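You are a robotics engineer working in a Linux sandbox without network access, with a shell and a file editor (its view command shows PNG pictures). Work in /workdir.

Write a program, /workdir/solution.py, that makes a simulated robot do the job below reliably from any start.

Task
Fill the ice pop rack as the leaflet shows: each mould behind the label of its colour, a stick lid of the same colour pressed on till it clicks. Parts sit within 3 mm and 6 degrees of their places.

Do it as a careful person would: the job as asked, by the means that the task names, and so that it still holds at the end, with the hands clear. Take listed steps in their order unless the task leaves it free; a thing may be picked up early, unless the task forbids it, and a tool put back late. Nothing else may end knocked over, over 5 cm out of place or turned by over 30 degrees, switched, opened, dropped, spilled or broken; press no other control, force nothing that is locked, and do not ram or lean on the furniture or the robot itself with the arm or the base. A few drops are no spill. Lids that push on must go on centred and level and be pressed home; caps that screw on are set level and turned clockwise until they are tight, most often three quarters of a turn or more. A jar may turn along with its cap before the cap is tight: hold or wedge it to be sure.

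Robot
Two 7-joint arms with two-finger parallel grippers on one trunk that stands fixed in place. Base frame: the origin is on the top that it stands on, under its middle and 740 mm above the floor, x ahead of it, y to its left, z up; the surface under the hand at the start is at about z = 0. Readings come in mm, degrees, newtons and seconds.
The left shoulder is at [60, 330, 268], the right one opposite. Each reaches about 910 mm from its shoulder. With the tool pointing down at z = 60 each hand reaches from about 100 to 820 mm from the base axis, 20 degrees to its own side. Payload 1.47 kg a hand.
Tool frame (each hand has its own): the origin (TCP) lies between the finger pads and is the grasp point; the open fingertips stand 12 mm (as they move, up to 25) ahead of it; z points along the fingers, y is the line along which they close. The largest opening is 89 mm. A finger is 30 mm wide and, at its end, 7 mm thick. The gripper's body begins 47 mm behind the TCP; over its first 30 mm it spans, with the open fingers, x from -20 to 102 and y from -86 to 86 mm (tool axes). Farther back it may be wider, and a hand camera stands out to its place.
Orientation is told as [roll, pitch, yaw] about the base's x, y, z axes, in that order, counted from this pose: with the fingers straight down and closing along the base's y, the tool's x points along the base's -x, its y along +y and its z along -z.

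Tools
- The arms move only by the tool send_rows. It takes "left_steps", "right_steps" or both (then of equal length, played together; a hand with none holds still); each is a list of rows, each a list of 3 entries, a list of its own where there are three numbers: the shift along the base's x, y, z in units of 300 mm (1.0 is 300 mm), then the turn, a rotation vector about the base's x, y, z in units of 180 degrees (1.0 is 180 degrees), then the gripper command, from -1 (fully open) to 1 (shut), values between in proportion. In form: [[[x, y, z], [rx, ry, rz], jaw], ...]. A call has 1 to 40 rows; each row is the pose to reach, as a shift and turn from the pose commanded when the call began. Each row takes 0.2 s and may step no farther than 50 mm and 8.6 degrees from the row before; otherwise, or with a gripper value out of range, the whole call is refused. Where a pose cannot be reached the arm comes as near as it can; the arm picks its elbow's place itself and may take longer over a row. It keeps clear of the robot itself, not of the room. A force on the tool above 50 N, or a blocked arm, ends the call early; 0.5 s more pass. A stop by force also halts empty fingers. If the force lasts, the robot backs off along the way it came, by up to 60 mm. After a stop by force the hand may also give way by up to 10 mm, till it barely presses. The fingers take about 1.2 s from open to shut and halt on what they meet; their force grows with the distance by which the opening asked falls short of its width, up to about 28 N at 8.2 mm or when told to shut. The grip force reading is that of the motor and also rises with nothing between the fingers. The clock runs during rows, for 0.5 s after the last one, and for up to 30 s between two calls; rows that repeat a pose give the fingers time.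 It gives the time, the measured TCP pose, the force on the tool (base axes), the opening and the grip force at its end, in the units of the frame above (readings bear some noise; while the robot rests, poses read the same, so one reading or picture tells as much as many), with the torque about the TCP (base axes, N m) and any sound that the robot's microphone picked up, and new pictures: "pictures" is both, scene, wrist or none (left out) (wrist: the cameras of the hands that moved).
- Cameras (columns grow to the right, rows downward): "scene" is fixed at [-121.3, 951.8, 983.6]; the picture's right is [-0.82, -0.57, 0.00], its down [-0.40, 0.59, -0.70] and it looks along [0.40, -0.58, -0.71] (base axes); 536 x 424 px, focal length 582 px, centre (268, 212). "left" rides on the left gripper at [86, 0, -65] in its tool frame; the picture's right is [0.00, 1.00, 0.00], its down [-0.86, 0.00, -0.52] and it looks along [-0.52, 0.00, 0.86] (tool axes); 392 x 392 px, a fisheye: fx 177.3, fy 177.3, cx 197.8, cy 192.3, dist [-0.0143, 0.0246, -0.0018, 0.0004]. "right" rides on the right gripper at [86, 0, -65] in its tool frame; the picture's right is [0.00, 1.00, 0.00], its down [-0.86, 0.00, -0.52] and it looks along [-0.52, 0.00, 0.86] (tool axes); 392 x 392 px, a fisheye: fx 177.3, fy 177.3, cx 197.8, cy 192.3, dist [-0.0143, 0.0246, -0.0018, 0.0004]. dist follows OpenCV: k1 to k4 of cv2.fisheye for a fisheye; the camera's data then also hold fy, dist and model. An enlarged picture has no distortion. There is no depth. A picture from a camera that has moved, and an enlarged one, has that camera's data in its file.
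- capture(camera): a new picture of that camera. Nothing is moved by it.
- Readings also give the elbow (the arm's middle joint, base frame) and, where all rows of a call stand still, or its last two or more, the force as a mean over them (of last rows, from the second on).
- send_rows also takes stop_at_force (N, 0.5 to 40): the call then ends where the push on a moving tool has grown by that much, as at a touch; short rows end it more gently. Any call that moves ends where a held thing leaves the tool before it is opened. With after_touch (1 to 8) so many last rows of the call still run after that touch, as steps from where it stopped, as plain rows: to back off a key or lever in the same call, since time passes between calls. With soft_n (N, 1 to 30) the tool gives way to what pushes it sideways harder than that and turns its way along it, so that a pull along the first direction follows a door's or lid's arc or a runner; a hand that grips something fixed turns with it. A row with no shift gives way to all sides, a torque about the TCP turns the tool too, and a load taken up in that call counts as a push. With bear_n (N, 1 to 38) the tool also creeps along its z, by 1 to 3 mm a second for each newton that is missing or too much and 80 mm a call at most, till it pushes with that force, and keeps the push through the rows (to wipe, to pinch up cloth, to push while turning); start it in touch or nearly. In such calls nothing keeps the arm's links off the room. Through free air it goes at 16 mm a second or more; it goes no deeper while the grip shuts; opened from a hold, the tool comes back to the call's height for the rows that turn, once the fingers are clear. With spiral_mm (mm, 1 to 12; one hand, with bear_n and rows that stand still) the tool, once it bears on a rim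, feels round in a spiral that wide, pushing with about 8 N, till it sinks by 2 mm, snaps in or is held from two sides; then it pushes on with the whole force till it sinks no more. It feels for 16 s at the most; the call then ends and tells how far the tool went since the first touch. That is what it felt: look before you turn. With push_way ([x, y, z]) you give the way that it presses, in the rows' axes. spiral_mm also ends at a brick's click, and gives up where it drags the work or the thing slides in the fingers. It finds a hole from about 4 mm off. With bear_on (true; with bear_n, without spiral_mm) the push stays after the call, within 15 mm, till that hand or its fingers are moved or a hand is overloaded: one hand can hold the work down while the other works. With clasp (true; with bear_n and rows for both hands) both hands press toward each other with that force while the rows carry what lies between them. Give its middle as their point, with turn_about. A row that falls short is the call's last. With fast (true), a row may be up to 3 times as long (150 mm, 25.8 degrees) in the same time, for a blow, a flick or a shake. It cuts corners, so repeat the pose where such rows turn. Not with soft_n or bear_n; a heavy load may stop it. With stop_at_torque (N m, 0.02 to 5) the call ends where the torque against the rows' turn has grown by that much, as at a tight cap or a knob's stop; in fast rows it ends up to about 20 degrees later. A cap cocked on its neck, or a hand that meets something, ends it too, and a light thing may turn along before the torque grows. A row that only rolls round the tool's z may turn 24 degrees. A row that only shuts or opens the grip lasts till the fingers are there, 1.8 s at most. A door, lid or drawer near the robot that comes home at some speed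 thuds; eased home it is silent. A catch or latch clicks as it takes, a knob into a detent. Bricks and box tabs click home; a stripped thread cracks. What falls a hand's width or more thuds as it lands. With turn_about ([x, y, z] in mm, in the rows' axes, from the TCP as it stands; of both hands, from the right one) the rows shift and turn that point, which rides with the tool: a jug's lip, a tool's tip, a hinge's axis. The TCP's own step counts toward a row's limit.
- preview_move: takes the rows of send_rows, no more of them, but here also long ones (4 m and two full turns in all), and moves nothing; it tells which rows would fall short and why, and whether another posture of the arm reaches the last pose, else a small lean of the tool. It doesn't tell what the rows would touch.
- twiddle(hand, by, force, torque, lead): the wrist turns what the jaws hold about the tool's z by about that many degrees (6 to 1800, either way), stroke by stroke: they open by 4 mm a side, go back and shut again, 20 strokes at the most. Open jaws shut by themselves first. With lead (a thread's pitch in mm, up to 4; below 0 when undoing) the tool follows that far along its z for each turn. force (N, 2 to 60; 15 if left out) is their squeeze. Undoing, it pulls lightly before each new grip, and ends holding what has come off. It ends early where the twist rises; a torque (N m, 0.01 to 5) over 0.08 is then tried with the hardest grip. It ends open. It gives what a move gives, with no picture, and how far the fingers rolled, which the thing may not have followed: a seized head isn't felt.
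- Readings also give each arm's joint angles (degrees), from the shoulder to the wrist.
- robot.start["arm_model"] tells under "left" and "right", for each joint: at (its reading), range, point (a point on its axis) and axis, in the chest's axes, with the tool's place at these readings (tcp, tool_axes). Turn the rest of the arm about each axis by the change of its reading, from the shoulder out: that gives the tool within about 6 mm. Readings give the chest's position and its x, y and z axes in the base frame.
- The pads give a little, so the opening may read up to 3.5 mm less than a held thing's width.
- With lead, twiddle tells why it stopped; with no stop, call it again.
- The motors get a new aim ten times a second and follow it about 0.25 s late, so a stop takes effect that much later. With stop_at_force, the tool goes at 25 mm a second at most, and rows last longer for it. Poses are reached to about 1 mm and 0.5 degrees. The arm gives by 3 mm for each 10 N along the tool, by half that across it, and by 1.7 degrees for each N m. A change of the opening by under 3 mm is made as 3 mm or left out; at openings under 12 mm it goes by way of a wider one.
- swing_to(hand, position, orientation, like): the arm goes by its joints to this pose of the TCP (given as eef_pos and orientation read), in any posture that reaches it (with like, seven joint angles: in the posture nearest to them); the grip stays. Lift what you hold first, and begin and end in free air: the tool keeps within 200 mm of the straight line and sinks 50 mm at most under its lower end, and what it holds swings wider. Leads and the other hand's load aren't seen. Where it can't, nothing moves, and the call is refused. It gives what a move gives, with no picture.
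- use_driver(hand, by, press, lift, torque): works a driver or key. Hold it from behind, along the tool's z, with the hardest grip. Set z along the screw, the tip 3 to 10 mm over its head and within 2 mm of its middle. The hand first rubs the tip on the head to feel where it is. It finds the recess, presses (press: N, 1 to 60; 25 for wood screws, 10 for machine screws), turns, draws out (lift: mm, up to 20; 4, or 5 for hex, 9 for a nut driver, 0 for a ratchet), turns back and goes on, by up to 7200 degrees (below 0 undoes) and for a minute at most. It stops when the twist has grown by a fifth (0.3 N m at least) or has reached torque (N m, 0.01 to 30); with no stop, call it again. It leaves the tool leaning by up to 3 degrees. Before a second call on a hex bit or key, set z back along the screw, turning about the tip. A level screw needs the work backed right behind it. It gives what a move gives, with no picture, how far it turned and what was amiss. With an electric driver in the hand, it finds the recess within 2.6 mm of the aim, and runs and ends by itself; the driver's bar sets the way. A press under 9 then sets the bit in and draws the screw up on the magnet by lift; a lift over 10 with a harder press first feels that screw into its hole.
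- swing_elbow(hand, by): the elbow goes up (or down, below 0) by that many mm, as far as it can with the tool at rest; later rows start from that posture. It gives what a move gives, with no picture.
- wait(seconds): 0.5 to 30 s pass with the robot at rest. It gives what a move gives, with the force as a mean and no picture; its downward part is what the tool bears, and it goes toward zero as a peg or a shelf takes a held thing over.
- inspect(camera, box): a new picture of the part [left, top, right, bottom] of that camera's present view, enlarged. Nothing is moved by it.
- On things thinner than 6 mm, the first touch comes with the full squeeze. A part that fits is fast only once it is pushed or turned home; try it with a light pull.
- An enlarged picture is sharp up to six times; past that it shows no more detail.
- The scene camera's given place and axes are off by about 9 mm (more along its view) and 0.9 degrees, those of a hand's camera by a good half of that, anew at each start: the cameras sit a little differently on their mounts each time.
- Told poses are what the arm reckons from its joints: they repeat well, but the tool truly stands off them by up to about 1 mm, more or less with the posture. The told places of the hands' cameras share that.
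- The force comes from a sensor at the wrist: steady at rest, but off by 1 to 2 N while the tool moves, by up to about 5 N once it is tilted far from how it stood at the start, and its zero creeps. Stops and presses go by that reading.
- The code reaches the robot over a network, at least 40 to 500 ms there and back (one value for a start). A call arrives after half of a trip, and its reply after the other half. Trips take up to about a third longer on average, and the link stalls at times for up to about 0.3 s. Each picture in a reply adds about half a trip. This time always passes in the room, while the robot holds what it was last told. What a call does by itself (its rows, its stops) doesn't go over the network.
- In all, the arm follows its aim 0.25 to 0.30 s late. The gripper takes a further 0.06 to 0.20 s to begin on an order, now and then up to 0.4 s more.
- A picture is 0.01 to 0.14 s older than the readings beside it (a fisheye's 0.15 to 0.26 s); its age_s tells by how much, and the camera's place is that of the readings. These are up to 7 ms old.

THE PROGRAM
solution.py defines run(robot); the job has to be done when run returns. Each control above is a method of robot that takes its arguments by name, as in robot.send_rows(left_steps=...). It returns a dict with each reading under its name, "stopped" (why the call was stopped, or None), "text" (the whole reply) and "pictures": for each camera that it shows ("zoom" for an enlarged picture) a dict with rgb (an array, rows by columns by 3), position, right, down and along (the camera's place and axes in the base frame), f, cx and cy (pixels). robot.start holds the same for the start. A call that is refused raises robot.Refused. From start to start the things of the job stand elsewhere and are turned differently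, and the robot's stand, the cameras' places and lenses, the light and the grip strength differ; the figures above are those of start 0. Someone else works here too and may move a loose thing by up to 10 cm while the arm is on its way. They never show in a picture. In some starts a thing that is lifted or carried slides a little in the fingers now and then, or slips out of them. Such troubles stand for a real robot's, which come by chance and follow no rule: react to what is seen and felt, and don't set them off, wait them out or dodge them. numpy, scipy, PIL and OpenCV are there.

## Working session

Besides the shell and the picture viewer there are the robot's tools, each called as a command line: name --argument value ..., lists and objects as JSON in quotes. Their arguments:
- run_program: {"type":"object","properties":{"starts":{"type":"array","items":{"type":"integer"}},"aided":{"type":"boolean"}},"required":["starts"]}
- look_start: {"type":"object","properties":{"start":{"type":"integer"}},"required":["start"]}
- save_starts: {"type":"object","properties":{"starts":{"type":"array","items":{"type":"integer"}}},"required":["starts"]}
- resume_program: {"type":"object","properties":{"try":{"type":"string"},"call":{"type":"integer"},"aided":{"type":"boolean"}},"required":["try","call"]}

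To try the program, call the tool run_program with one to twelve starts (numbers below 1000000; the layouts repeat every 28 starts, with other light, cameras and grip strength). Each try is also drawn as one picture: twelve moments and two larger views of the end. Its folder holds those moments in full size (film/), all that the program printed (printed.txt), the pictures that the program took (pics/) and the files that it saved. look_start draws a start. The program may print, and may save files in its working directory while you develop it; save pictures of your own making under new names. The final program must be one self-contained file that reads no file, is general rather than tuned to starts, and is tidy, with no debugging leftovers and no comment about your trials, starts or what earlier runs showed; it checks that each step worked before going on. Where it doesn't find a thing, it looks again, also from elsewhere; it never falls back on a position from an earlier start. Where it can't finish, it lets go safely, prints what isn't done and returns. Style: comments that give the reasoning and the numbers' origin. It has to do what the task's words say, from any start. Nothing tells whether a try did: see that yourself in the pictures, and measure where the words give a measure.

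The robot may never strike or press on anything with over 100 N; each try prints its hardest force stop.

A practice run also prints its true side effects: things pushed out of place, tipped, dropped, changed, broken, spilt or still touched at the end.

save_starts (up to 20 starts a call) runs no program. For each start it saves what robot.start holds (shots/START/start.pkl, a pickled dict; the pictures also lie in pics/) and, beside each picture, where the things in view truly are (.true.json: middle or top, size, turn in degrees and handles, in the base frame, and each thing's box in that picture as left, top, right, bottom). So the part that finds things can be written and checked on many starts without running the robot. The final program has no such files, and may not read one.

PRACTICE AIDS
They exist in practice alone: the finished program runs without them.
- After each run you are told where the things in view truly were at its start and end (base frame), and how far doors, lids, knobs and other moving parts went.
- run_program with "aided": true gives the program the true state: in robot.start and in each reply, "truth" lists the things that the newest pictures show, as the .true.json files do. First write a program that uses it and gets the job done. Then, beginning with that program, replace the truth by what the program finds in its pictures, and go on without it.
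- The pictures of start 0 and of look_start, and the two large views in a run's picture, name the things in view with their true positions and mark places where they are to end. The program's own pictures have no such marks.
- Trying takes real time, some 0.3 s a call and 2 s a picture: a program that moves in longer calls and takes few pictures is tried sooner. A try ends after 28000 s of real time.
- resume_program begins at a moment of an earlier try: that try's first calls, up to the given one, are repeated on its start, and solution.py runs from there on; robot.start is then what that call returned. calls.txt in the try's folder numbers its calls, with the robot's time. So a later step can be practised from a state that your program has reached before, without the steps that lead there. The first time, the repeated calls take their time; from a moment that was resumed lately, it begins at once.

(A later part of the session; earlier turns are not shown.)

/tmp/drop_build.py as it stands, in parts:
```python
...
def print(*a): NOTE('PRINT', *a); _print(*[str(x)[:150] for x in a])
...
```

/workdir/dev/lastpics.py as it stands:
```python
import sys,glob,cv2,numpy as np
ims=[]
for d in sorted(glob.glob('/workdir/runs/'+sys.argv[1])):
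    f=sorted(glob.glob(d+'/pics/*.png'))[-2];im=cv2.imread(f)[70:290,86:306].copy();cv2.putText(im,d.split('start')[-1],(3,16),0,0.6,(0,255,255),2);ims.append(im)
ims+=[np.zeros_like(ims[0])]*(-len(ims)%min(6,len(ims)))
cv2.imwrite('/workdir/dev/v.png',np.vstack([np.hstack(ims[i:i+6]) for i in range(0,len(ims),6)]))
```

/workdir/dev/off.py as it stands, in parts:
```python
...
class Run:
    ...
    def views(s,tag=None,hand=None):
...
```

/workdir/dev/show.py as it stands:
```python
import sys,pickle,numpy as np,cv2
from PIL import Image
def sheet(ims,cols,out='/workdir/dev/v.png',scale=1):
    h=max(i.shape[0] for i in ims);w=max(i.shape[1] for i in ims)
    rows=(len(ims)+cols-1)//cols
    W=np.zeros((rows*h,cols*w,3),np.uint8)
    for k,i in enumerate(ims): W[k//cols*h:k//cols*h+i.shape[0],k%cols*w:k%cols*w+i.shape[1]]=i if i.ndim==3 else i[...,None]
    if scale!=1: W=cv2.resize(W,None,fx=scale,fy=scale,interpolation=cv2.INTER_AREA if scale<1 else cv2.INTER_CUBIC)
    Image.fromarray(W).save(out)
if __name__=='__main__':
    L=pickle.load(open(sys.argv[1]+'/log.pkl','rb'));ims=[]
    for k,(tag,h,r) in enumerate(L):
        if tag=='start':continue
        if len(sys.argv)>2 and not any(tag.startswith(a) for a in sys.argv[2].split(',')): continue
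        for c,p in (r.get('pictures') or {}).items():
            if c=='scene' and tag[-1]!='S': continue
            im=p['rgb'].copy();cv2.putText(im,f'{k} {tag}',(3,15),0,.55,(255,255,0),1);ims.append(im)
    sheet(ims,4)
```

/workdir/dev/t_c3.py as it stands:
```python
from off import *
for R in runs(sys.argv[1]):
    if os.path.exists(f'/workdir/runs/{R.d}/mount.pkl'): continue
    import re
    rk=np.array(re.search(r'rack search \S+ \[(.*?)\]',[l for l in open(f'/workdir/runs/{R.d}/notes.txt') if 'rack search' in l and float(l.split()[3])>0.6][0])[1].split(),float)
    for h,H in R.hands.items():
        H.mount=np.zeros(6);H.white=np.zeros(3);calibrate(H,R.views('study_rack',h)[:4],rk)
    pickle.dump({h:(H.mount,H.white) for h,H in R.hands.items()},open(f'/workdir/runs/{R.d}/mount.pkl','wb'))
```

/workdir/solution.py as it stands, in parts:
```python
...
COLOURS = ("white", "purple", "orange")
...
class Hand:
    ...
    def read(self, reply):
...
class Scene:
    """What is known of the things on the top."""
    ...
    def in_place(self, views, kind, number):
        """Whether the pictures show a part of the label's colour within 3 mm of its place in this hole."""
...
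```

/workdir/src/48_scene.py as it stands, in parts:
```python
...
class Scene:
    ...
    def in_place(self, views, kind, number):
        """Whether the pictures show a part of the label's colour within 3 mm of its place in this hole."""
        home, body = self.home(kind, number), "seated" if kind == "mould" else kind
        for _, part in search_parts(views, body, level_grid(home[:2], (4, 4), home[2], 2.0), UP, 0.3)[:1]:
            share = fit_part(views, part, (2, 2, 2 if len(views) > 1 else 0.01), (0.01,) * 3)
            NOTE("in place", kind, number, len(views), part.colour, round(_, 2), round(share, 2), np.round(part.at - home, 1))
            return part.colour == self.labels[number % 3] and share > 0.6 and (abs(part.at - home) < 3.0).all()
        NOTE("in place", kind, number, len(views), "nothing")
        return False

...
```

run_program --starts '[65,57,58,59,64,66,67,68,69,70,72,75]'

```text
start 65: the program ran to its end; ended at 571 s after 266 calls; force stops 0; side effects: none; picture: runs/024_start65/film.png
truly, at the start (base frame, mm): white ice pop mould middle [488.0, 283.0, 34.0], turned -86.0 degrees; white ice pop mould middle [187.0, 400.0, 34.0], turned -71.0 degrees; purple ice pop mould middle [219.0, 265.0, 34.0], turned -103.0 degrees; purple ice pop mould middle [418.0, 292.0, 34.0], turned -103.0 degrees; orange ice pop mould middle [391.0, 384.0, 34.0], turned -55.0 degrees; orange ice pop mould middle [290.0, 434.0, 34.0], turned -70.0 degrees; white stick lid middle [325.0, -244.0, 51.0], turned -81.0 degrees; white stick lid middle [379.0, -103.0, 51.0], turned -81.0 degrees; purple stick lid middle [399.0, -232.0, 51.0], turned -81.0 degrees; purple stick lid middle [315.0, -179.0, 51.0], turned -81.0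 degrees; orange stick lid middle [305.0, -115.0, 51.0], turned -81.0 degrees; orange stick lid middle [389.0, -168.0, 51.0], turned -81.0 degrees; ice pop rack middle [310.0, 100.0, 25.0], turned -90.0 degrees; leaflet middle [627.0, 120.0, 133.0], turned -90.0 degrees; stick drainer middle [352.0, -174.0, 27.0], turned -81.0 degrees
truly, at the end (base frame, mm): white ice pop mould middle [349.0, 178.0, 43.0], turned -127.0 degrees; white ice pop mould middle [270.0, 177.0, 43.0], turned 179.0 degrees; purple ice pop mould middle [271.0, 101.0, 43.0], turned -161.0 degrees; purple ice pop mould middle [349.0, 100.0, 43.0], turned -99.0 degrees; orange ice pop mould middle [348.0, 21.0, 43.0], turned -55.0 degrees; orange ice pop mould middle [271.0, 22.0, 43.0], turned -65.0 degrees; white stick lid middle [349.0, 178.0, 74.0], turned -90.0 degrees; white stick lid middle [270.0, 177.0, 74.0], turned -91.0 degrees; purple stick lid middle [349.0, 100.0, 74.0], turned -90.0 degrees; purple stick lid middle [271.0, 101.0, 74.0], turned -91.0 degrees; orange stick lid middle [348.0, 21.0, 74.0], turned -91.0 degrees; orange stick lid middle [271.0, 22.0, 74.0], turned -91.0 degrees; stick drainer middle [351.0, -174.0, 27.0], turned -81.0 degrees
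all done: six moulds are in place with their lids clicked on

start 57: the program ran to its end; ended at 552 s after 266 calls; force stops 0; side effects: none; picture: runs/024_start57/film.png
truly, at the start (base frame, mm): white ice pop mould middle [441.0, 277.0, 34.0], turned 164.0 degrees; white ice pop mould middle [170.0, 291.0, 34.0], turned -44.0 degrees; purple ice pop mould middle [305.0, 191.0, 34.0], turned -111.0 degrees; purple ice pop mould middle [412.0, 164.0, 34.0], turned 91.0 degrees; orange ice pop mould middle [246.0, 289.0, 34.0], turned -75.0 degrees; orange ice pop mould middle [316.0, 285.0, 34.0], turned -95.0 degrees; white stick lid middle [291.0, -366.0, 51.0], turned -88.0 degrees; white stick lid middle [360.0, -233.0, 51.0], turned -88.0 degrees; purple stick lid middle [366.0, -363.0, 51.0], turned -88.0 degrees; purple stick lid middle [288.0, -301.0, 51.0], turned -88.0 degrees; orange stick lid middle [286.0, -236.0, 51.0], turned -88.0 degrees; orange stick lid middle [363.0, -298.0, 51.0], turned -88.0 degrees; leaflet middle [567.0, -10.0, 133.0], turned -94.0 degrees; ice pop rack middle [310.0, 0.0, 25.0], turned -90.0 degrees; stick drainer middle [326.0, -300.0, 27.0], turned -88.0 degrees
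truly, at the end (base frame, mm): white ice pop mould middle [349.0, 78.0, 43.0], turned 167.0 degrees; white ice pop mould middle [271.0, 78.0, 43.0], turned -104.0 degrees; purple ice pop mould middle [348.0, 0.0, 43.0], turned -105.0 degrees; purple ice pop mould middle [271.0, 0.0, 43.0], turned 98.0 degrees; orange ice pop mould middle [270.0, -78.0, 43.0], turned -90.0 degrees; orange ice pop mould middle [348.0, -77.0, 43.0], turned -145.0 degrees; white stick lid middle [271.0, 78.0, 74.0], turned -90.0 degrees; white stick lid middle [349.0, 78.0, 74.0], turned -90.0 degrees; purple stick lid middle [348.0, 0.0, 74.0], turned -90.0 degrees; purple stick lid middle [271.0, 0.0, 74.0], turned -90.0 degrees; orange stick lid middle [270.0, -78.0, 74.0], turned -90.0 degrees; orange stick lid middle [348.0, -77.0, 74.0], turned -90.0 degrees; stick drainer middle [325.0, -300.0, 27.0], turned -88.0 degrees
all done: six moulds are in place with their lids clicked on

start 58: the program ran to its end; ended at 586 s after 268 calls; force stops 0; side effects: none; picture: runs/024_start58/film.png
truly, at the start (base frame, mm): white ice pop mould middle [424.0, 280.0, 34.0], turned -107.0 degrees; white ice pop mould middle [217.0, 347.0, 34.0], turned -6.0 degrees; purple ice pop mould middle [279.0, 187.0, 34.0], turned -86.0 degrees; purple ice pop mould middle [361.0, 170.0, 34.0], turned -112.0 degrees; orange ice pop mould middle [189.0, 236.0, 34.0], turned -54.0 degrees; orange ice pop mould middle [287.0, 384.0, 34.0], turned -120.0 degrees; white stick lid middle [243.0, -313.0, 51.0], turned -93.0 degrees; white stick lid middle [324.0, -187.0, 51.0], turned -93.0 degrees; purple stick lid middle [318.0, -317.0, 51.0], turned -93.0 degrees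; purple stick lid middle [246.0, -248.0, 51.0], turned -93.0 degrees; orange stick lid middle [249.0, -183.0, 51.0], turned -93.0 degrees; orange stick lid middle [321.0, -252.0, 51.0], turned -93.0 degrees; stick drainer middle [283.0, -250.0, 27.0], turned -93.0 degrees; ice pop rack middle [310.0, 0.0, 25.0], turned -90.0 degrees; leaflet middle [673.0, 8.0, 133.0], turned -100.0 degrees
truly, at the end (base frame, mm): white ice pop mould middle [349.0, 78.0, 43.0], turned -106.0 degrees; white ice pop mould middle [270.0, 78.0, 43.0], turned -73.0 degrees; purple ice pop mould middle [271.0, 0.0, 43.0], turned -87.0 degrees; purple ice pop mould middle [350.0, 0.0, 43.0], turned -108.0 degrees; orange ice pop mould middle [271.0, -78.0, 43.0], turned -68.0 degrees; orange ice pop mould middle [349.0, -78.0, 43.0], turned -130.0 degrees; white stick lid middle [349.0, 78.0, 74.0], turned -89.0 degrees; purple stick lid middle [271.0, 0.0, 74.0], turned -90.0 degrees; orange stick lid middle [271.0, -78.0, 74.0], turned -90.0 degrees; orange stick lid middle [349.0, -78.0, 74.0], turned -90.0 degrees; stick drainer middle [283.0, -250.0, 27.0], turned -93.0 degrees
all done: six moulds are in place with their lids clicked on

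start 59: the program ran to its end; ended at 715 s after 304 calls; force stops 0; side effects: none; picture: runs/024_start59/film.png
truly, at the start (base frame, mm): white ice pop mould middle [490.0, 369.0, 34.0], turned -125.0 degrees; white ice pop mould middle [175.0, 395.0, 34.0], turned -122.0 degrees; purple ice pop mould middle [171.0, 240.0, 34.0], turned -125.0 degrees; purple ice pop mould middle [443.0, 235.0, 34.0], turned -102.0 degrees; orange ice pop mould middle [391.0, 305.0, 34.0], turned -84.0 degrees; orange ice pop mould middle [300.0, 478.0, 34.0], turned -144.0 degrees; white stick lid middle [161.0, -208.0, 51.0], turned -101.0 degrees; white stick lid middle [261.0, -95.0, 51.0], turned -101.0 degrees; purple stick lid middle [235.0, -222.0, 51.0], turned -101.0 degrees; purple stick lid middle [174.0, -144.0, 51.0], turned -101.0 degrees; orange stick lid middle [187.0, -80.0, 51.0], turned -101.0 degrees; orange stick lid middle [248.0, -159.0, 51.0], turned -101.0 degrees; stick drainer middle [211.0, -151.0, 27.0], turned -101.0 degrees; ice pop rack middle [310.0, 100.0, 25.0], turned -90.0 degrees; leaflet middle [696.0, 89.0, 133.0], turned -88.0 degrees
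truly, at the end (base frame, mm): white ice pop mould middle [349.0, 177.0, 43.0], turned -131.0 degrees; white ice pop mould middle [270.0, 178.0, 43.0], turned 146.0 degrees; purple ice pop mould middle [271.0, 99.0, 43.0], turned -168.0 degrees; purple ice pop mould middle [349.0, 100.0, 43.0], turned -106.0 degrees; orange ice pop mould middle [348.0, 22.0, 43.0], turned -78.0 degrees; orange ice pop mould middle [271.0, 21.0, 43.0], turned -137.0 degrees; white stick lid middle [270.0, 178.0, 74.0], turned -90.0 degrees; white stick lid middle [349.0, 177.0, 74.0], turned -89.0 degrees; purple stick lid middle [271.0, 99.0, 74.0], turned -90.0 degrees; purple stick lid middle [349.0, 100.0, 74.0], turned -90.0 degrees; orange stick lid middle [348.0, 22.0, 74.0], turned -90.0 degrees; orange stick lid middle [271.0, 21.0, 74.0], turned -90.0 degrees; stick drainer middle [211.0, -151.0, 27.0], turned -101.0 degrees
the orange mould isn't between the fingers; trying again
the orange mould is no longer where it was; trying again
all done: six moulds are in place with their lids clicked on

start 64: the program ran to its end; ended at 618 s after 278 calls; force stops 0; side effects: none; picture: runs/024_start64/film.png
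truly, at the start (base frame, mm): white ice pop mould middle [439.0, 178.0, 34.0], turned -51.0 degrees; white ice pop mould middle [143.0, 263.0, 34.0], turned 72.0 degrees; purple ice pop mould middle [246.0, 166.0, 34.0], turned -94.0 degrees; purple ice pop mould middle [434.0, 88.0, 34.0], turned -75.0 degrees; orange ice pop mould middle [320.0, 201.0, 34.0], turned -74.0 degrees; orange ice pop mould middle [266.0, 284.0, 34.0], turned -68.0 degrees; white stick lid middle [176.0, -391.0, 51.0], turned -105.0 degrees; white stick lid middle [283.0, -285.0, 51.0], turned -105.0 degrees; purple stick lid middle [249.0, -411.0, 51.0], turned -105.0 degrees; purple stick lid middle [194.0, -328.0, 51.0], turned -105.0 degrees; orange stick lid middle [211.0, -266.0, 51.0], turned -105.0 degrees; orange stick lid middle [266.0, -348.0, 51.0], turned -105.0 degrees; leaflet middle [684.0, 12.0, 133.0], turned -88.0 degrees; ice pop rack middle [310.0, -50.0, 25.0], turned -90.0 degrees
truly, at the end (base frame, mm): white ice pop mould middle [349.0, 28.0, 43.0], turned -56.0 degrees; white ice pop mould middle [271.0, 27.0, 43.0], turned 40.0 degrees; purple ice pop mould middle [349.0, -50.0, 43.0], turned -95.0 degrees; purple ice pop mould middle [271.0, -51.0, 43.0], turned -55.0 degrees; orange ice pop mould middle [349.0, -128.0, 43.0], turned -71.0 degrees; orange ice pop mould middle [271.0, -128.0, 43.0], turned -75.0 degrees; white stick lid middle [271.0, 27.0, 74.0], turned -90.0 degrees; white stick lid middle [349.0, 28.0, 74.0], turned -89.0 degrees; purple stick lid middle [349.0, -50.0, 74.0], turned -90.0 degrees; purple stick lid middle [271.0, -51.0, 74.0], turned -90.0 degrees; orange stick lid middle [271.0, -128.0, 74.0], turned -89.0 degrees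; stick drainer middle [230.0, -338.0, 27.0], turned -105.0 degrees
all done: six moulds are in place with their lids clicked on

start 66: the program ran to its end; ended at 658 s after 267 calls; force stops 0; side effects: none; picture: runs/024_start66/film.png
truly, at the start (base frame, mm): white ice pop mould middle [372.0, 272.0, 34.0], turned 57.0 degrees; white ice pop mould middle [294.0, 395.0, 34.0], turned -85.0 degrees; purple ice pop mould middle [155.0, 109.0, 34.0], turned -66.0 degrees; purple ice pop mould middle [384.0, 176.0, 34.0], turned -94.0 degrees; orange ice pop mould middle [238.0, 317.0, 34.0], turned -56.0 degrees; orange ice pop mould middle [390.0, 376.0, 34.0], turned -57.0 degrees; white stick lid middle [210.0, -341.0, 51.0], turned -91.0 degrees; white stick lid middle [288.0, -212.0, 51.0], turned -91.0 degrees; purple stick lid middle [285.0, -342.0, 51.0], turned -91.0 degrees; purple stick lid middle [212.0, -276.0, 51.0], turned -91.0 degrees; orange stick lid middle [213.0, -211.0, 51.0], turned -91.0 degrees; orange stick lid middle [287.0, -277.0, 51.0], turned -91.0 degrees; stick drainer middle [249.0, -277.0, 27.0], turned -91.0 degrees; leaflet middle [536.0, -21.0, 133.0], turned -89.0 degrees; ice pop rack middle [310.0, 0.0, 25.0], turned -90.0 degrees
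truly, at the end (base frame, mm): white ice pop mould middle [348.0, 78.0, 43.0], turned 69.0 degrees; white ice pop mould middle [270.0, 78.0, 43.0], turned -97.0 degrees; purple ice pop mould middle [271.0, 0.0, 43.0], turned -74.0 degrees; purple ice pop mould middle [349.0, 0.0, 43.0], turned -88.0 degrees; orange ice pop mould middle [271.0, -77.0, 43.0], turned -105.0 degrees; orange ice pop mould middle [348.0, -78.0, 43.0], turned -59.0 degrees; white stick lid middle [270.0, 78.0, 74.0], turned -89.0 degrees; white stick lid middle [348.0, 78.0, 74.0], turned -90.0 degrees; purple stick lid middle [349.0, 0.0, 74.0], turned -90.0 degrees; purple stick lid middle [271.0, 0.0, 74.0], turned -90.0 degrees; orange stick lid middle [271.0, -77.0, 74.0], turned -90.0 degrees; orange stick lid middle [348.0, -78.0, 74.0], turned -90.0 degrees; stick drainer middle [248.0, -277.0, 27.0], turned -91.0 degrees
all done: six moulds are in place with their lids clicked on

start 67: the program ran to its end; ended at 676 s after 271 calls; force stops 0; side effects: none; picture: runs/024_start67/film.png
truly, at the start (base frame, mm): white ice pop mould middle [366.0, 290.0, 34.0], turned -94.0 degrees; white ice pop mould middle [210.0, 304.0, 34.0], turned 18.0 degrees; purple ice pop mould middle [154.0, 161.0, 34.0], turned -77.0 degrees; purple ice pop mould middle [407.0, 209.0, 34.0], turned -112.0 degrees; orange ice pop mould middle [311.0, 178.0, 34.0], turned -26.0 degrees; orange ice pop mould middle [287.0, 351.0, 34.0], turned -85.0 degrees; white stick lid middle [246.0, -358.0, 51.0], turned -65.0 degrees; white stick lid middle [258.0, -209.0, 51.0], turned -65.0 degrees; purple stick lid middle [313.0, -326.0, 51.0], turned -65.0 degrees; purple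 stick lid middle [218.0, -299.0, 51.0], turned -65.0 degrees; orange stick lid middle [190.0, -241.0, 51.0], turned -65.0 degrees; orange stick lid middle [286.0, -267.0, 51.0], turned -65.0 degrees; leaflet middle [564.0, 114.0, 133.0], turned -88.0 degrees; ice pop rack middle [310.0, 0.0, 25.0], turned -90.0 degrees; stick drainer middle [252.0, -283.0, 27.0], turned -65.0 degrees
truly, at the end (base frame, mm): white ice pop mould middle [349.0, 78.0, 43.0], turned -84.0 degrees; white ice pop mould middle [271.0, 77.0, 43.0], turned -40.0 degrees; purple ice pop mould middle [271.0, -1.0, 43.0], turned -82.0 degrees; purple ice pop mould middle [349.0, 0.0, 43.0], turned -117.0 degrees; orange ice pop mould middle [349.0, -78.0, 43.0], turned -35.0 degrees; orange ice pop mould middle [271.0, -79.0, 43.0], turned -77.0 degrees; white stick lid middle [271.0, 77.0, 74.0], turned -90.0 degrees; white stick lid middle [349.0, 78.0, 74.0], turned -90.0 degrees; purple stick lid middle [349.0, 0.0, 74.0], turned -90.0 degrees; purple stick lid middle [271.0, -1.0, 74.0], turned -90.0 degrees; orange stick lid middle [271.0, -79.0, 74.0], turned -90.0 degrees; orange stick lid middle [349.0, -78.0, 74.0], turned -89.0 degrees; stick drainer middle [251.0, -284.0, 27.0], turned -65.0 degrees
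all done: six moulds are in place with their lids clicked on

start 68: the program ran to its end; ended at 704 s after 300 calls; force stops 0; side effects: none; picture: runs/024_start68/film.png
truly, at the start (base frame, mm): white ice pop mould middle [383.0, 392.0, 34.0], turned -101.0 degrees; white ice pop mould middle [286.0, 476.0, 34.0], turned -110.0 degrees; purple ice pop mould middle [272.0, 296.0, 34.0], turned -101.0 degrees; purple ice pop mould middle [340.0, 304.0, 34.0], turned -77.0 degrees; orange ice pop mould middle [274.0, 373.0, 34.0], turned 104.0 degrees; orange ice pop mould middle [362.0, 507.0, 34.0], turned -118.0 degrees; white stick lid middle [368.0, -249.0, 51.0], turned -113.0 degrees; white stick lid middle [488.0, -160.0, 51.0], turned -113.0 degrees; purple stick lid middle [437.0, -279.0, 51.0], turned -113.0 degrees; purple stick lid middle [394.0, -190.0, 51.0], turned -113.0 degrees; orange stick lid middle [419.0, -130.0, 51.0], turned -113.0 degrees; orange stick lid middle [462.0, -219.0, 51.0], turned -113.0 degrees; leaflet middle [535.0, 166.0, 133.0], turned -87.0 degrees; stick drainer middle [428.0, -205.0, 27.0], turned -113.0 degrees; ice pop rack middle [310.0, 100.0, 25.0], turned -90.0 degrees
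truly, at the end (base frame, mm): white ice pop mould middle [349.0, 177.0, 43.0], turned -105.0 degrees; white ice pop mould middle [271.0, 177.0, 43.0], turned -106.0 degrees; purple ice pop mould middle [271.0, 99.0, 43.0], turned -96.0 degrees; purple ice pop mould middle [349.0, 100.0, 43.0], turned -79.0 degrees; orange ice pop mould middle [271.0, 22.0, 43.0], turned 105.0 degrees; orange ice pop mould middle [349.0, 22.0, 43.0], turned -122.0 degrees; white stick lid middle [349.0, 177.0, 74.0], turned -90.0 degrees; white stick lid middle [271.0, 177.0, 74.0], turned -90.0 degrees; purple stick lid middle [271.0, 99.0, 74.0], turned -90.0 degrees; purple stick lid middle [349.0, 100.0, 74.0], turned -90.0 degrees; orange stick lid middle [349.0, 22.0, 74.0], turned -90.0 degrees; orange stick lid middle [271.0, 22.0, 74.0], turned -90.0 degrees; stick drainer middle [427.0, -205.0, 27.0], turned -113.0 degrees
the purple mould isn't between the fingers; trying again
the purple mould is no longer where it was; trying again
all done: six moulds are in place with their lids clicked on

start 69: the program ran to its end; ended at 570 s after 267 calls; force stops 0; side effects: none; picture: runs/024_start69/film.png
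truly, at the start (base frame, mm): white ice pop mould middle [438.0, 349.0, 34.0], turned -69.0 degrees; white ice pop mould middle [233.0, 343.0, 34.0], turned -74.0 degrees; purple ice pop mould middle [176.0, 244.0, 34.0], turned -88.0 degrees; purple ice pop mould middle [297.0, 244.0, 34.0], turned -75.0 degrees; orange ice pop mould middle [432.0, 229.0, 34.0], turned 150.0 degrees; orange ice pop mould middle [371.0, 454.0, 34.0], turned -73.0 degrees; white stick lid middle [282.0, -292.0, 51.0], turned -76.0 degrees; white stick lid middle [323.0, -148.0, 51.0], turned -76.0 degrees; purple stick lid middle [355.0, -274.0, 51.0], turned -76.0 degrees; purple stick lid middle [266.0, -229.0, 51.0], turned -76.0 degrees; orange stick lid middle [250.0, -166.0, 51.0], turned -76.0 degrees; orange stick lid middle [339.0, -211.0, 51.0], turned -76.0 degrees; stick drainer middle [302.0, -220.0, 27.0], turned -76.0 degrees; ice pop rack middle [310.0, 50.0, 25.0], turned -90.0 degrees; leaflet middle [665.0, 39.0, 133.0], turned -104.0 degrees
truly, at the end (base frame, mm): white ice pop mould middle [349.0, 128.0, 43.0], turned -69.0 degrees; white ice pop mould middle [271.0, 127.0, 43.0], turned -135.0 degrees; purple ice pop mould middle [271.0, 50.0, 43.0], turned -140.0 degrees; purple ice pop mould middle [348.0, 50.0, 43.0], turned -71.0 degrees; orange ice pop mould middle [271.0, -28.0, 43.0], turned 148.0 degrees; orange ice pop mould middle [348.0, -28.0, 43.0], turned -76.0 degrees; white stick lid middle [271.0, 127.0, 74.0], turned -91.0 degrees; white stick lid middle [349.0, 128.0, 74.0], turned -90.0 degrees; purple stick lid middle [348.0, 50.0, 74.0], turned -90.0 degrees; purple stick lid middle [271.0, 50.0, 74.0], turned -90.0 degrees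; orange stick lid middle [271.0, -28.0, 74.0], turned -90.0 degrees; orange stick lid middle [348.0, -28.0, 74.0], turned -90.0 degrees; stick drainer middle [301.0, -221.0, 27.0], turned -76.0 degrees
all done: six moulds are in place with their lids clicked on

start 70: the program ran to its end; ended at 592 s after 267 calls; force stops 0; side effects: none; picture: runs/024_start70/film.png
truly, at the start (base frame, mm): white ice pop mould middle [414.0, 338.0, 34.0], turned -70.0 degrees; white ice pop mould middle [165.0, 469.0, 34.0], turned -105.0 degrees; purple ice pop mould middle [220.0, 346.0, 34.0], turned -79.0 degrees; purple ice pop mould middle [302.0, 317.0, 34.0], turned -63.0 degrees; orange ice pop mould middle [353.0, 419.0, 34.0], turned 120.0 degrees; orange ice pop mould middle [421.0, 429.0, 34.0], turned -1.0 degrees; white stick lid middle [203.0, -201.0, 51.0], turned -101.0 degrees; white stick lid middle [301.0, -87.0, 51.0], turned -101.0 degrees; purple stick lid middle [277.0, -215.0, 51.0], turned -101.0 degrees; purple stick lid middle [215.0, -137.0, 51.0], turned -101.0 degrees; orange stick lid middle [227.0, -73.0, 51.0], turned -101.0 degrees; orange stick lid middle [289.0, -151.0, 51.0], turned -101.0 degrees; leaflet middle [553.0, 65.0, 133.0], turned -99.0 degrees; stick drainer middle [252.0, -144.0, 27.0], turned -101.0 degrees; ice pop rack middle [260.0, 150.0, 25.0], turned -90.0 degrees
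truly, at the end (base frame, mm): white ice pop mould middle [299.0, 228.0, 43.0], turned -69.0 degrees; white ice pop mould middle [221.0, 228.0, 43.0], turned 134.0 degrees; purple ice pop mould middle [221.0, 149.0, 43.0], turned -133.0 degrees; purple ice pop mould middle [299.0, 150.0, 43.0], turned -66.0 degrees; orange ice pop mould middle [299.0, 73.0, 43.0], turned 73.0 degrees; orange ice pop mould middle [221.0, 71.0, 43.0], turned -1.0 degrees; white stick lid middle [221.0, 228.0, 74.0], turned -90.0 degrees; white stick lid middle [299.0, 228.0, 74.0], turned -90.0 degrees; purple stick lid middle [221.0, 149.0, 74.0], turned -90.0 degrees; purple stick lid middle [299.0, 150.0, 74.0], turned -90.0 degrees; orange stick lid middle [299.0, 73.0, 74.0], turned -90.0 degrees; orange stick lid middle [221.0, 71.0, 74.0], turned -91.0 degrees; stick drainer middle [252.0, -144.0, 27.0], turned -101.0 degrees; ice pop rack middle [260.0, 150.0, 25.0], turned -90.0 degrees
all done: six moulds are in place with their lids clicked on

start 72: the program ran to its end; ended at 597 s after 274 calls; force stops 0; side effects: none; picture: runs/024_start72/film.png
truly, at the start (base frame, mm): white ice pop mould middle [475.0, 246.0, 34.0], turned -119.0 degrees; white ice pop mould middle [302.0, 410.0, 34.0], turned -75.0 degrees; purple ice pop mould middle [215.0, 251.0, 34.0], turned -92.0 degrees; purple ice pop mould middle [367.0, 298.0, 34.0], turned -89.0 degrees; orange ice pop mould middle [305.0, 297.0, 34.0], turned -94.0 degrees; orange ice pop mould middle [402.0, 396.0, 34.0], turned -84.0 degrees; white stick lid middle [263.0, -329.0, 51.0], turned -53.0 degrees; white stick lid middle [244.0, -180.0, 51.0], turned -53.0 degrees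; purple stick lid middle [323.0, -284.0, 51.0], turned -53.0 degrees; purple stick lid middle [224.0, -277.0, 51.0], turned -53.0 degrees; orange stick lid middle [184.0, -226.0, 51.0], turned -53.0 degrees; orange stick lid middle [283.0, -232.0, 51.0], turned -53.0 degrees; stick drainer middle [254.0, -255.0, 27.0], turned -53.0 degrees; ice pop rack middle [310.0, 50.0, 25.0], turned -90.0 degrees; leaflet middle [679.0, 18.0, 133.0], turned -94.0 degrees
truly, at the end (base frame, mm): white ice pop mould middle [270.0, 128.0, 43.0], turned -122.0 degrees; white ice pop mould middle [349.0, 128.0, 43.0], turned -82.0 degrees; purple ice pop mould middle [271.0, 50.0, 43.0], turned -126.0 degrees; purple ice pop mould middle [348.0, 50.0, 43.0], turned -147.0 degrees; orange ice pop mould middle [271.0, -28.0, 43.0], turned -95.0 degrees; orange ice pop mould middle [349.0, -28.0, 43.0], turned -85.0 degrees; white stick lid middle [270.0, 128.0, 74.0], turned -90.0 degrees; white stick lid middle [349.0, 128.0, 74.0], turned -90.0 degrees; purple stick lid middle [348.0, 50.0, 74.0], turned -90.0 degrees; purple stick lid middle [271.0, 50.0, 74.0], turned -90.0 degrees; orange stick lid middle [271.0, -28.0, 74.0], turned -90.0 degrees; orange stick lid middle [349.0, -28.0, 74.0], turned -90.0 degrees; stick drainer middle [253.0, -255.0, 27.0], turned -52.0 degrees
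all done: six moulds are in place with their lids clicked on

start 75: the program ran to its end; ended at 656 s after 269 calls; force stops 0; side effects: none; picture: runs/024_start75/film.png
truly, at the start (base frame, mm): white ice pop mould middle [442.0, 293.0, 34.0], turned -60.0 degrees; white ice pop mould middle [197.0, 324.0, 34.0], turned -52.0 degrees; purple ice pop mould middle [180.0, 147.0, 34.0], turned -96.0 degrees; purple ice pop mould middle [326.0, 208.0, 34.0], turned -57.0 degrees; orange ice pop mould middle [254.0, 216.0, 34.0], turned -84.0 degrees; orange ice pop mould middle [333.0, 356.0, 34.0], turned 87.0 degrees; white stick lid middle [199.0, -384.0, 51.0], turned -100.0 degrees; white stick lid middle [295.0, -268.0, 51.0], turned -100.0 degrees; purple stick lid middle [273.0, -396.0, 51.0], turned -100.0 degrees; purple stick lid middle [210.0, -319.0, 51.0], turned -100.0 degrees; orange stick lid middle [221.0, -255.0, 51.0], turned -100.0 degrees; orange stick lid middle [284.0, -332.0, 51.0], turned -100.0 degrees; stick drainer middle [247.0, -326.0, 27.0], turned -100.0 degrees; leaflet middle [654.0, 75.0, 133.0], turned -86.0 degrees; ice pop rack middle [310.0, 0.0, 25.0], turned -90.0 degrees
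truly, at the end (base frame, mm): white ice pop mould middle [349.0, 78.0, 43.0], turned -58.0 degrees; white ice pop mould middle [270.0, 77.0, 43.0], turned -115.0 degrees; purple ice pop mould middle [271.0, -1.0, 43.0], turned -101.0 degrees; purple ice pop mould middle [349.0, 0.0, 43.0], turned -99.0 degrees; orange ice pop mould middle [271.0, -79.0, 43.0], turned -81.0 degrees; orange ice pop mould middle [348.0, -79.0, 43.0], turned 86.0 degrees; white stick lid middle [270.0, 77.0, 74.0], turned -90.0 degrees; white stick lid middle [349.0, 78.0, 74.0], turned -90.0 degrees; purple stick lid middle [349.0, 0.0, 74.0], turned -90.0 degrees; purple stick lid middle [271.0, -1.0, 74.0], turned -90.0 degrees; orange stick lid middle [271.0, -79.0, 74.0], turned -90.0 degrees; orange stick lid middle [348.0, -79.0, 74.0], turned -90.0 degrees; stick drainer middle [245.0, -326.0, 27.0], turned -100.0 degrees
all done: six moulds are in place with their lids clicked on
```

```bash
cd /workdir && cat runs/024*/notes.txt | awk '$2=="touch"{k=($NF>25)?"m":"l"; v=int(($3+100)/2)*2-100; c[k" "v]++} END{for(i in c) print i":"c[i]}' | sort -k1,1 -k2,2n | tr '\n' ' '; echo; python3 - <<'E'
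import glob,re,numpy as np
P=[];I=[];H=[]
for f in sorted(glob.glob('/workdir/runs/02[34]*/notes.txt')):
    for l in open(f):
        w=l.split()
        if len(w)<2: continue
        if w[1]=='pressed': P.append(np.array(re.search(r'\[(.*?)\]',l)[1].split(),float))
        if w[1:3]==['in','place'] and '024' in f:
            if 'nothing' in l: print(f[14:26],l.strip())
            else:
                e=np.array(re.search(r'\[(.*?)\]',l)[1].split(),float);I.append((w[3]=='lid',w[6]=='white',float(w[7]),float(w[8]),abs(e).max()))
                if abs(e).max()>=3 or float(w[8])<=0.6: print(f[14:26],l.strip())
P=np.array(P);print('press fz',np.percentile(P[:,2],[0,50,100]),'side',np.percentile(np.hypot(P[:,0],P[:,1]),[50,90,100]).round(1))
I=np.array(I)
for a in (0,1):
    for b in (0,1):
        m=(I[:,0]==a)&(I[:,1]==b);print(a,b,m.sum(),'score',np.percentile(I[m,2],[0,50]),'share',np.percentile(I[m,3],[0,5,50]).round(2),'err',np.percentile(I[m,4],[50,100]))
E
python3 dev/lastpics.py '024_*'; python3 -c "
import cv2;im=cv2.imread('/workdir/dev/v.png');cv2.imwrite('/workdir/dev/v.png',im)"
```

```text
l -2:5 l 0:50 l 2:15 l 6:2 m -2:12 m 0:47 m 2:8 m 4:3 m 6:1 m 8:1 
press fz [10.21 18.65 28.44] side [3.7 5.  7. ]
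0 0 48 score [0.81  0.925] share [0.71 0.74 0.84] err [0.65 1.7 ]
0 1 24 score [0.61 0.69] share [0.65 0.67 0.84] err [1.45 2.5 ]
1 0 96 score [0.64 0.82] share [0.77 0.82 0.92] err [0.9 2.6]
1 1 48 score [0.38 0.65] share [0.62 0.68 0.88] err [1.1 2.9]
```

View /workdir/dev/v.png

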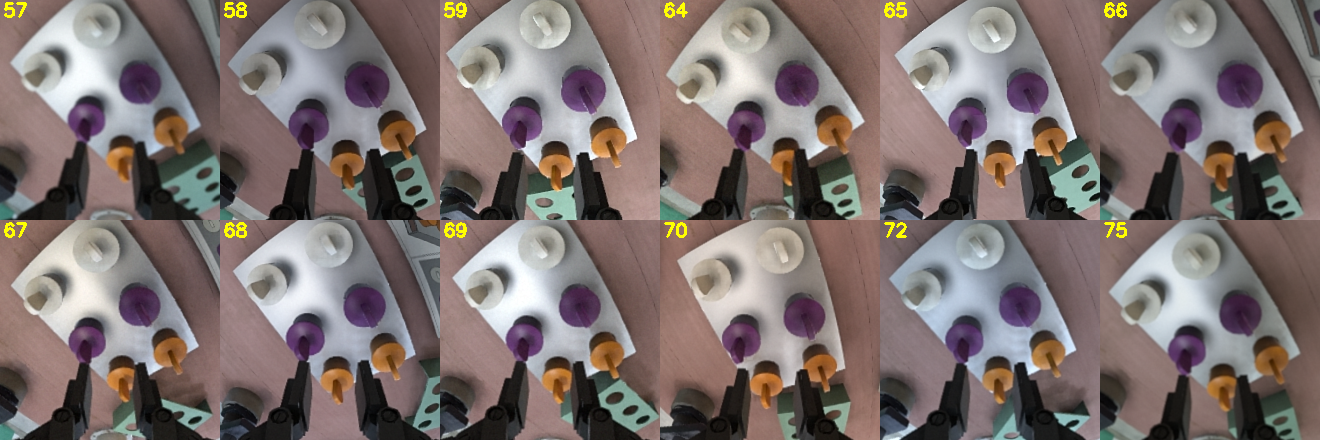

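```bash
cd /workdir/dev && export OMP_NUM_THREADS=1; python3 t_c3.py '024_*'; cat > t_ip.py <<'E'
from off import *
import off,re
got=[];off.NOTE=lambda *a:got.append(a)
O=[]
for d in sorted(glob.glob('/workdir/runs/0[12]*')):
    if not os.path.exists(d+'/mount.pkl') or not os.path.exists(d+'/notes.txt') or os.path.basename(d)<'015' or '020_' in d: continue
    L=open(d+'/notes.txt').read().split('\n')
    if sum('PRINT' in l for l in L)<2: continue
    R=Run(os.path.basename(d));V=[v for v in R.views('check_rack') if 'look_round' in v.st]
    for k in range(0,len(V)-2,3):
        vs=V[k:k+3];i=vs[-1].i
        before=[l for l in L if l and int(l.split()[0][1:])<=i]
        done={(l.split()[3],int(l.split()[4])) for l in before if ' in place ' in l and 'nothing' not in l}
        rk=[l for l in before if ' rack [' in l]
        if not rk: continue
        S=Scene(list(R.hands.values()));S.labels=list(COLOURS);S.rack=np.array(eval(re.search(r'\[.*?\]',rk[-1])[0]))
        for n in (0,3):
            if ('mould',n) in done and ('lid',n) not in done:
                got.clear();ok=S.in_place(vs,'mould',n);O.append((ok,R.d,i,got[-1][5:]))
print(len(O),sum(o[0] for o in O),[o for o in O if not o[0]])
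E=np.array([(o[3][0],o[3][1],abs(o[3][2]).max()) for o in O if o[0]]);print(np.percentile(E,[0,10,50,100],0).round(2).T)
E
timeout 500 python3 t_ip.py 2>&1 | sed 's/np.float[0-9]*//g' | cut -c1-900; cd ..; (cat src/*.py dev/hook.py dev/drop.py; echo 'NM, NL = 2, 2') > solution.py
```

```text
129 113 [(np.False_, '019_start30', 242, ((0.67), (0.86), array([ 0.9,  1.9, -3.7]))), (np.False_, '019_start30', 361, ((0.72), (0.88), array([ 0.9,  1.6, -3.1]))), (np.False_, '019_start30', 383, ((0.68), (0.79), array([ 1. ,  1.8, -3.3]))), (np.False_, '019_start30', 406, ((0.69), (0.91), array([ 0.7,  1.8, -3.6]))), (np.False_, '019_start30', 662, ((0.77), (0.9), array([ 1.1,  1.6, -3.1]))), (np.False_, '019_start31', 561, ((0.53), (0.8), array([ 1.9, -1. ,  5.3]))), (np.False_, '019_start32', 108, ((0.53), (0.76), array([-0.1,  1.5, -3.2]))), (np.False_, '019_start32', 286, ((0.65), (0.82), array([ 0.3,  1. , -3.8]))), (np.False_, '019_start35', 483, ((0.73), (0.83), array([ 0.6,  1.2, -3.2]))), (np.False_, '019_start35', 504, ((0.71), (0.9), array([ 0.6,  1.5, -3.2]))), (np.False_, '019_start37', 56, ((0.67), (0.96), array([ 0.6,  1.8, -3.4]))), (np.False_, '022_start140', 85, ((0.5
[[0.49 0.62 0.76 0.83]
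 [0.69 0.79 0.86 1.  ]
 [0.5  1.   1.6  2.9 ]]
```

```bash
cd /workdir && python3 - <<'E'
def sub(f,a,b):
    s=open(f).read();assert s.count(a)==1,(f,a,s.count(a));open(f,'w').write(s.replace(a,b))
S='src/48_scene.py'
sub(S,'''        """Whether the pictures show a part of the label's colour within 3 mm of its place in this hole."""''',
'''        """Whether the pictures show a part of the label's colour within 3 mm of its place in this
        hole. Its height, which the touch has told already, shows only half as well from above."""''')
sub(S,'''and (abs(part.at - home) < 3.0).all()''','''and (abs(part.at - home) < (3, 3, 6)).all()''')
E
(cat src/*.py dev/hook.py dev/drop.py; echo 'NM, NL = 2, 2') > solution.py; python3 -m py_compile solution.py
```

```text
(no output)
```

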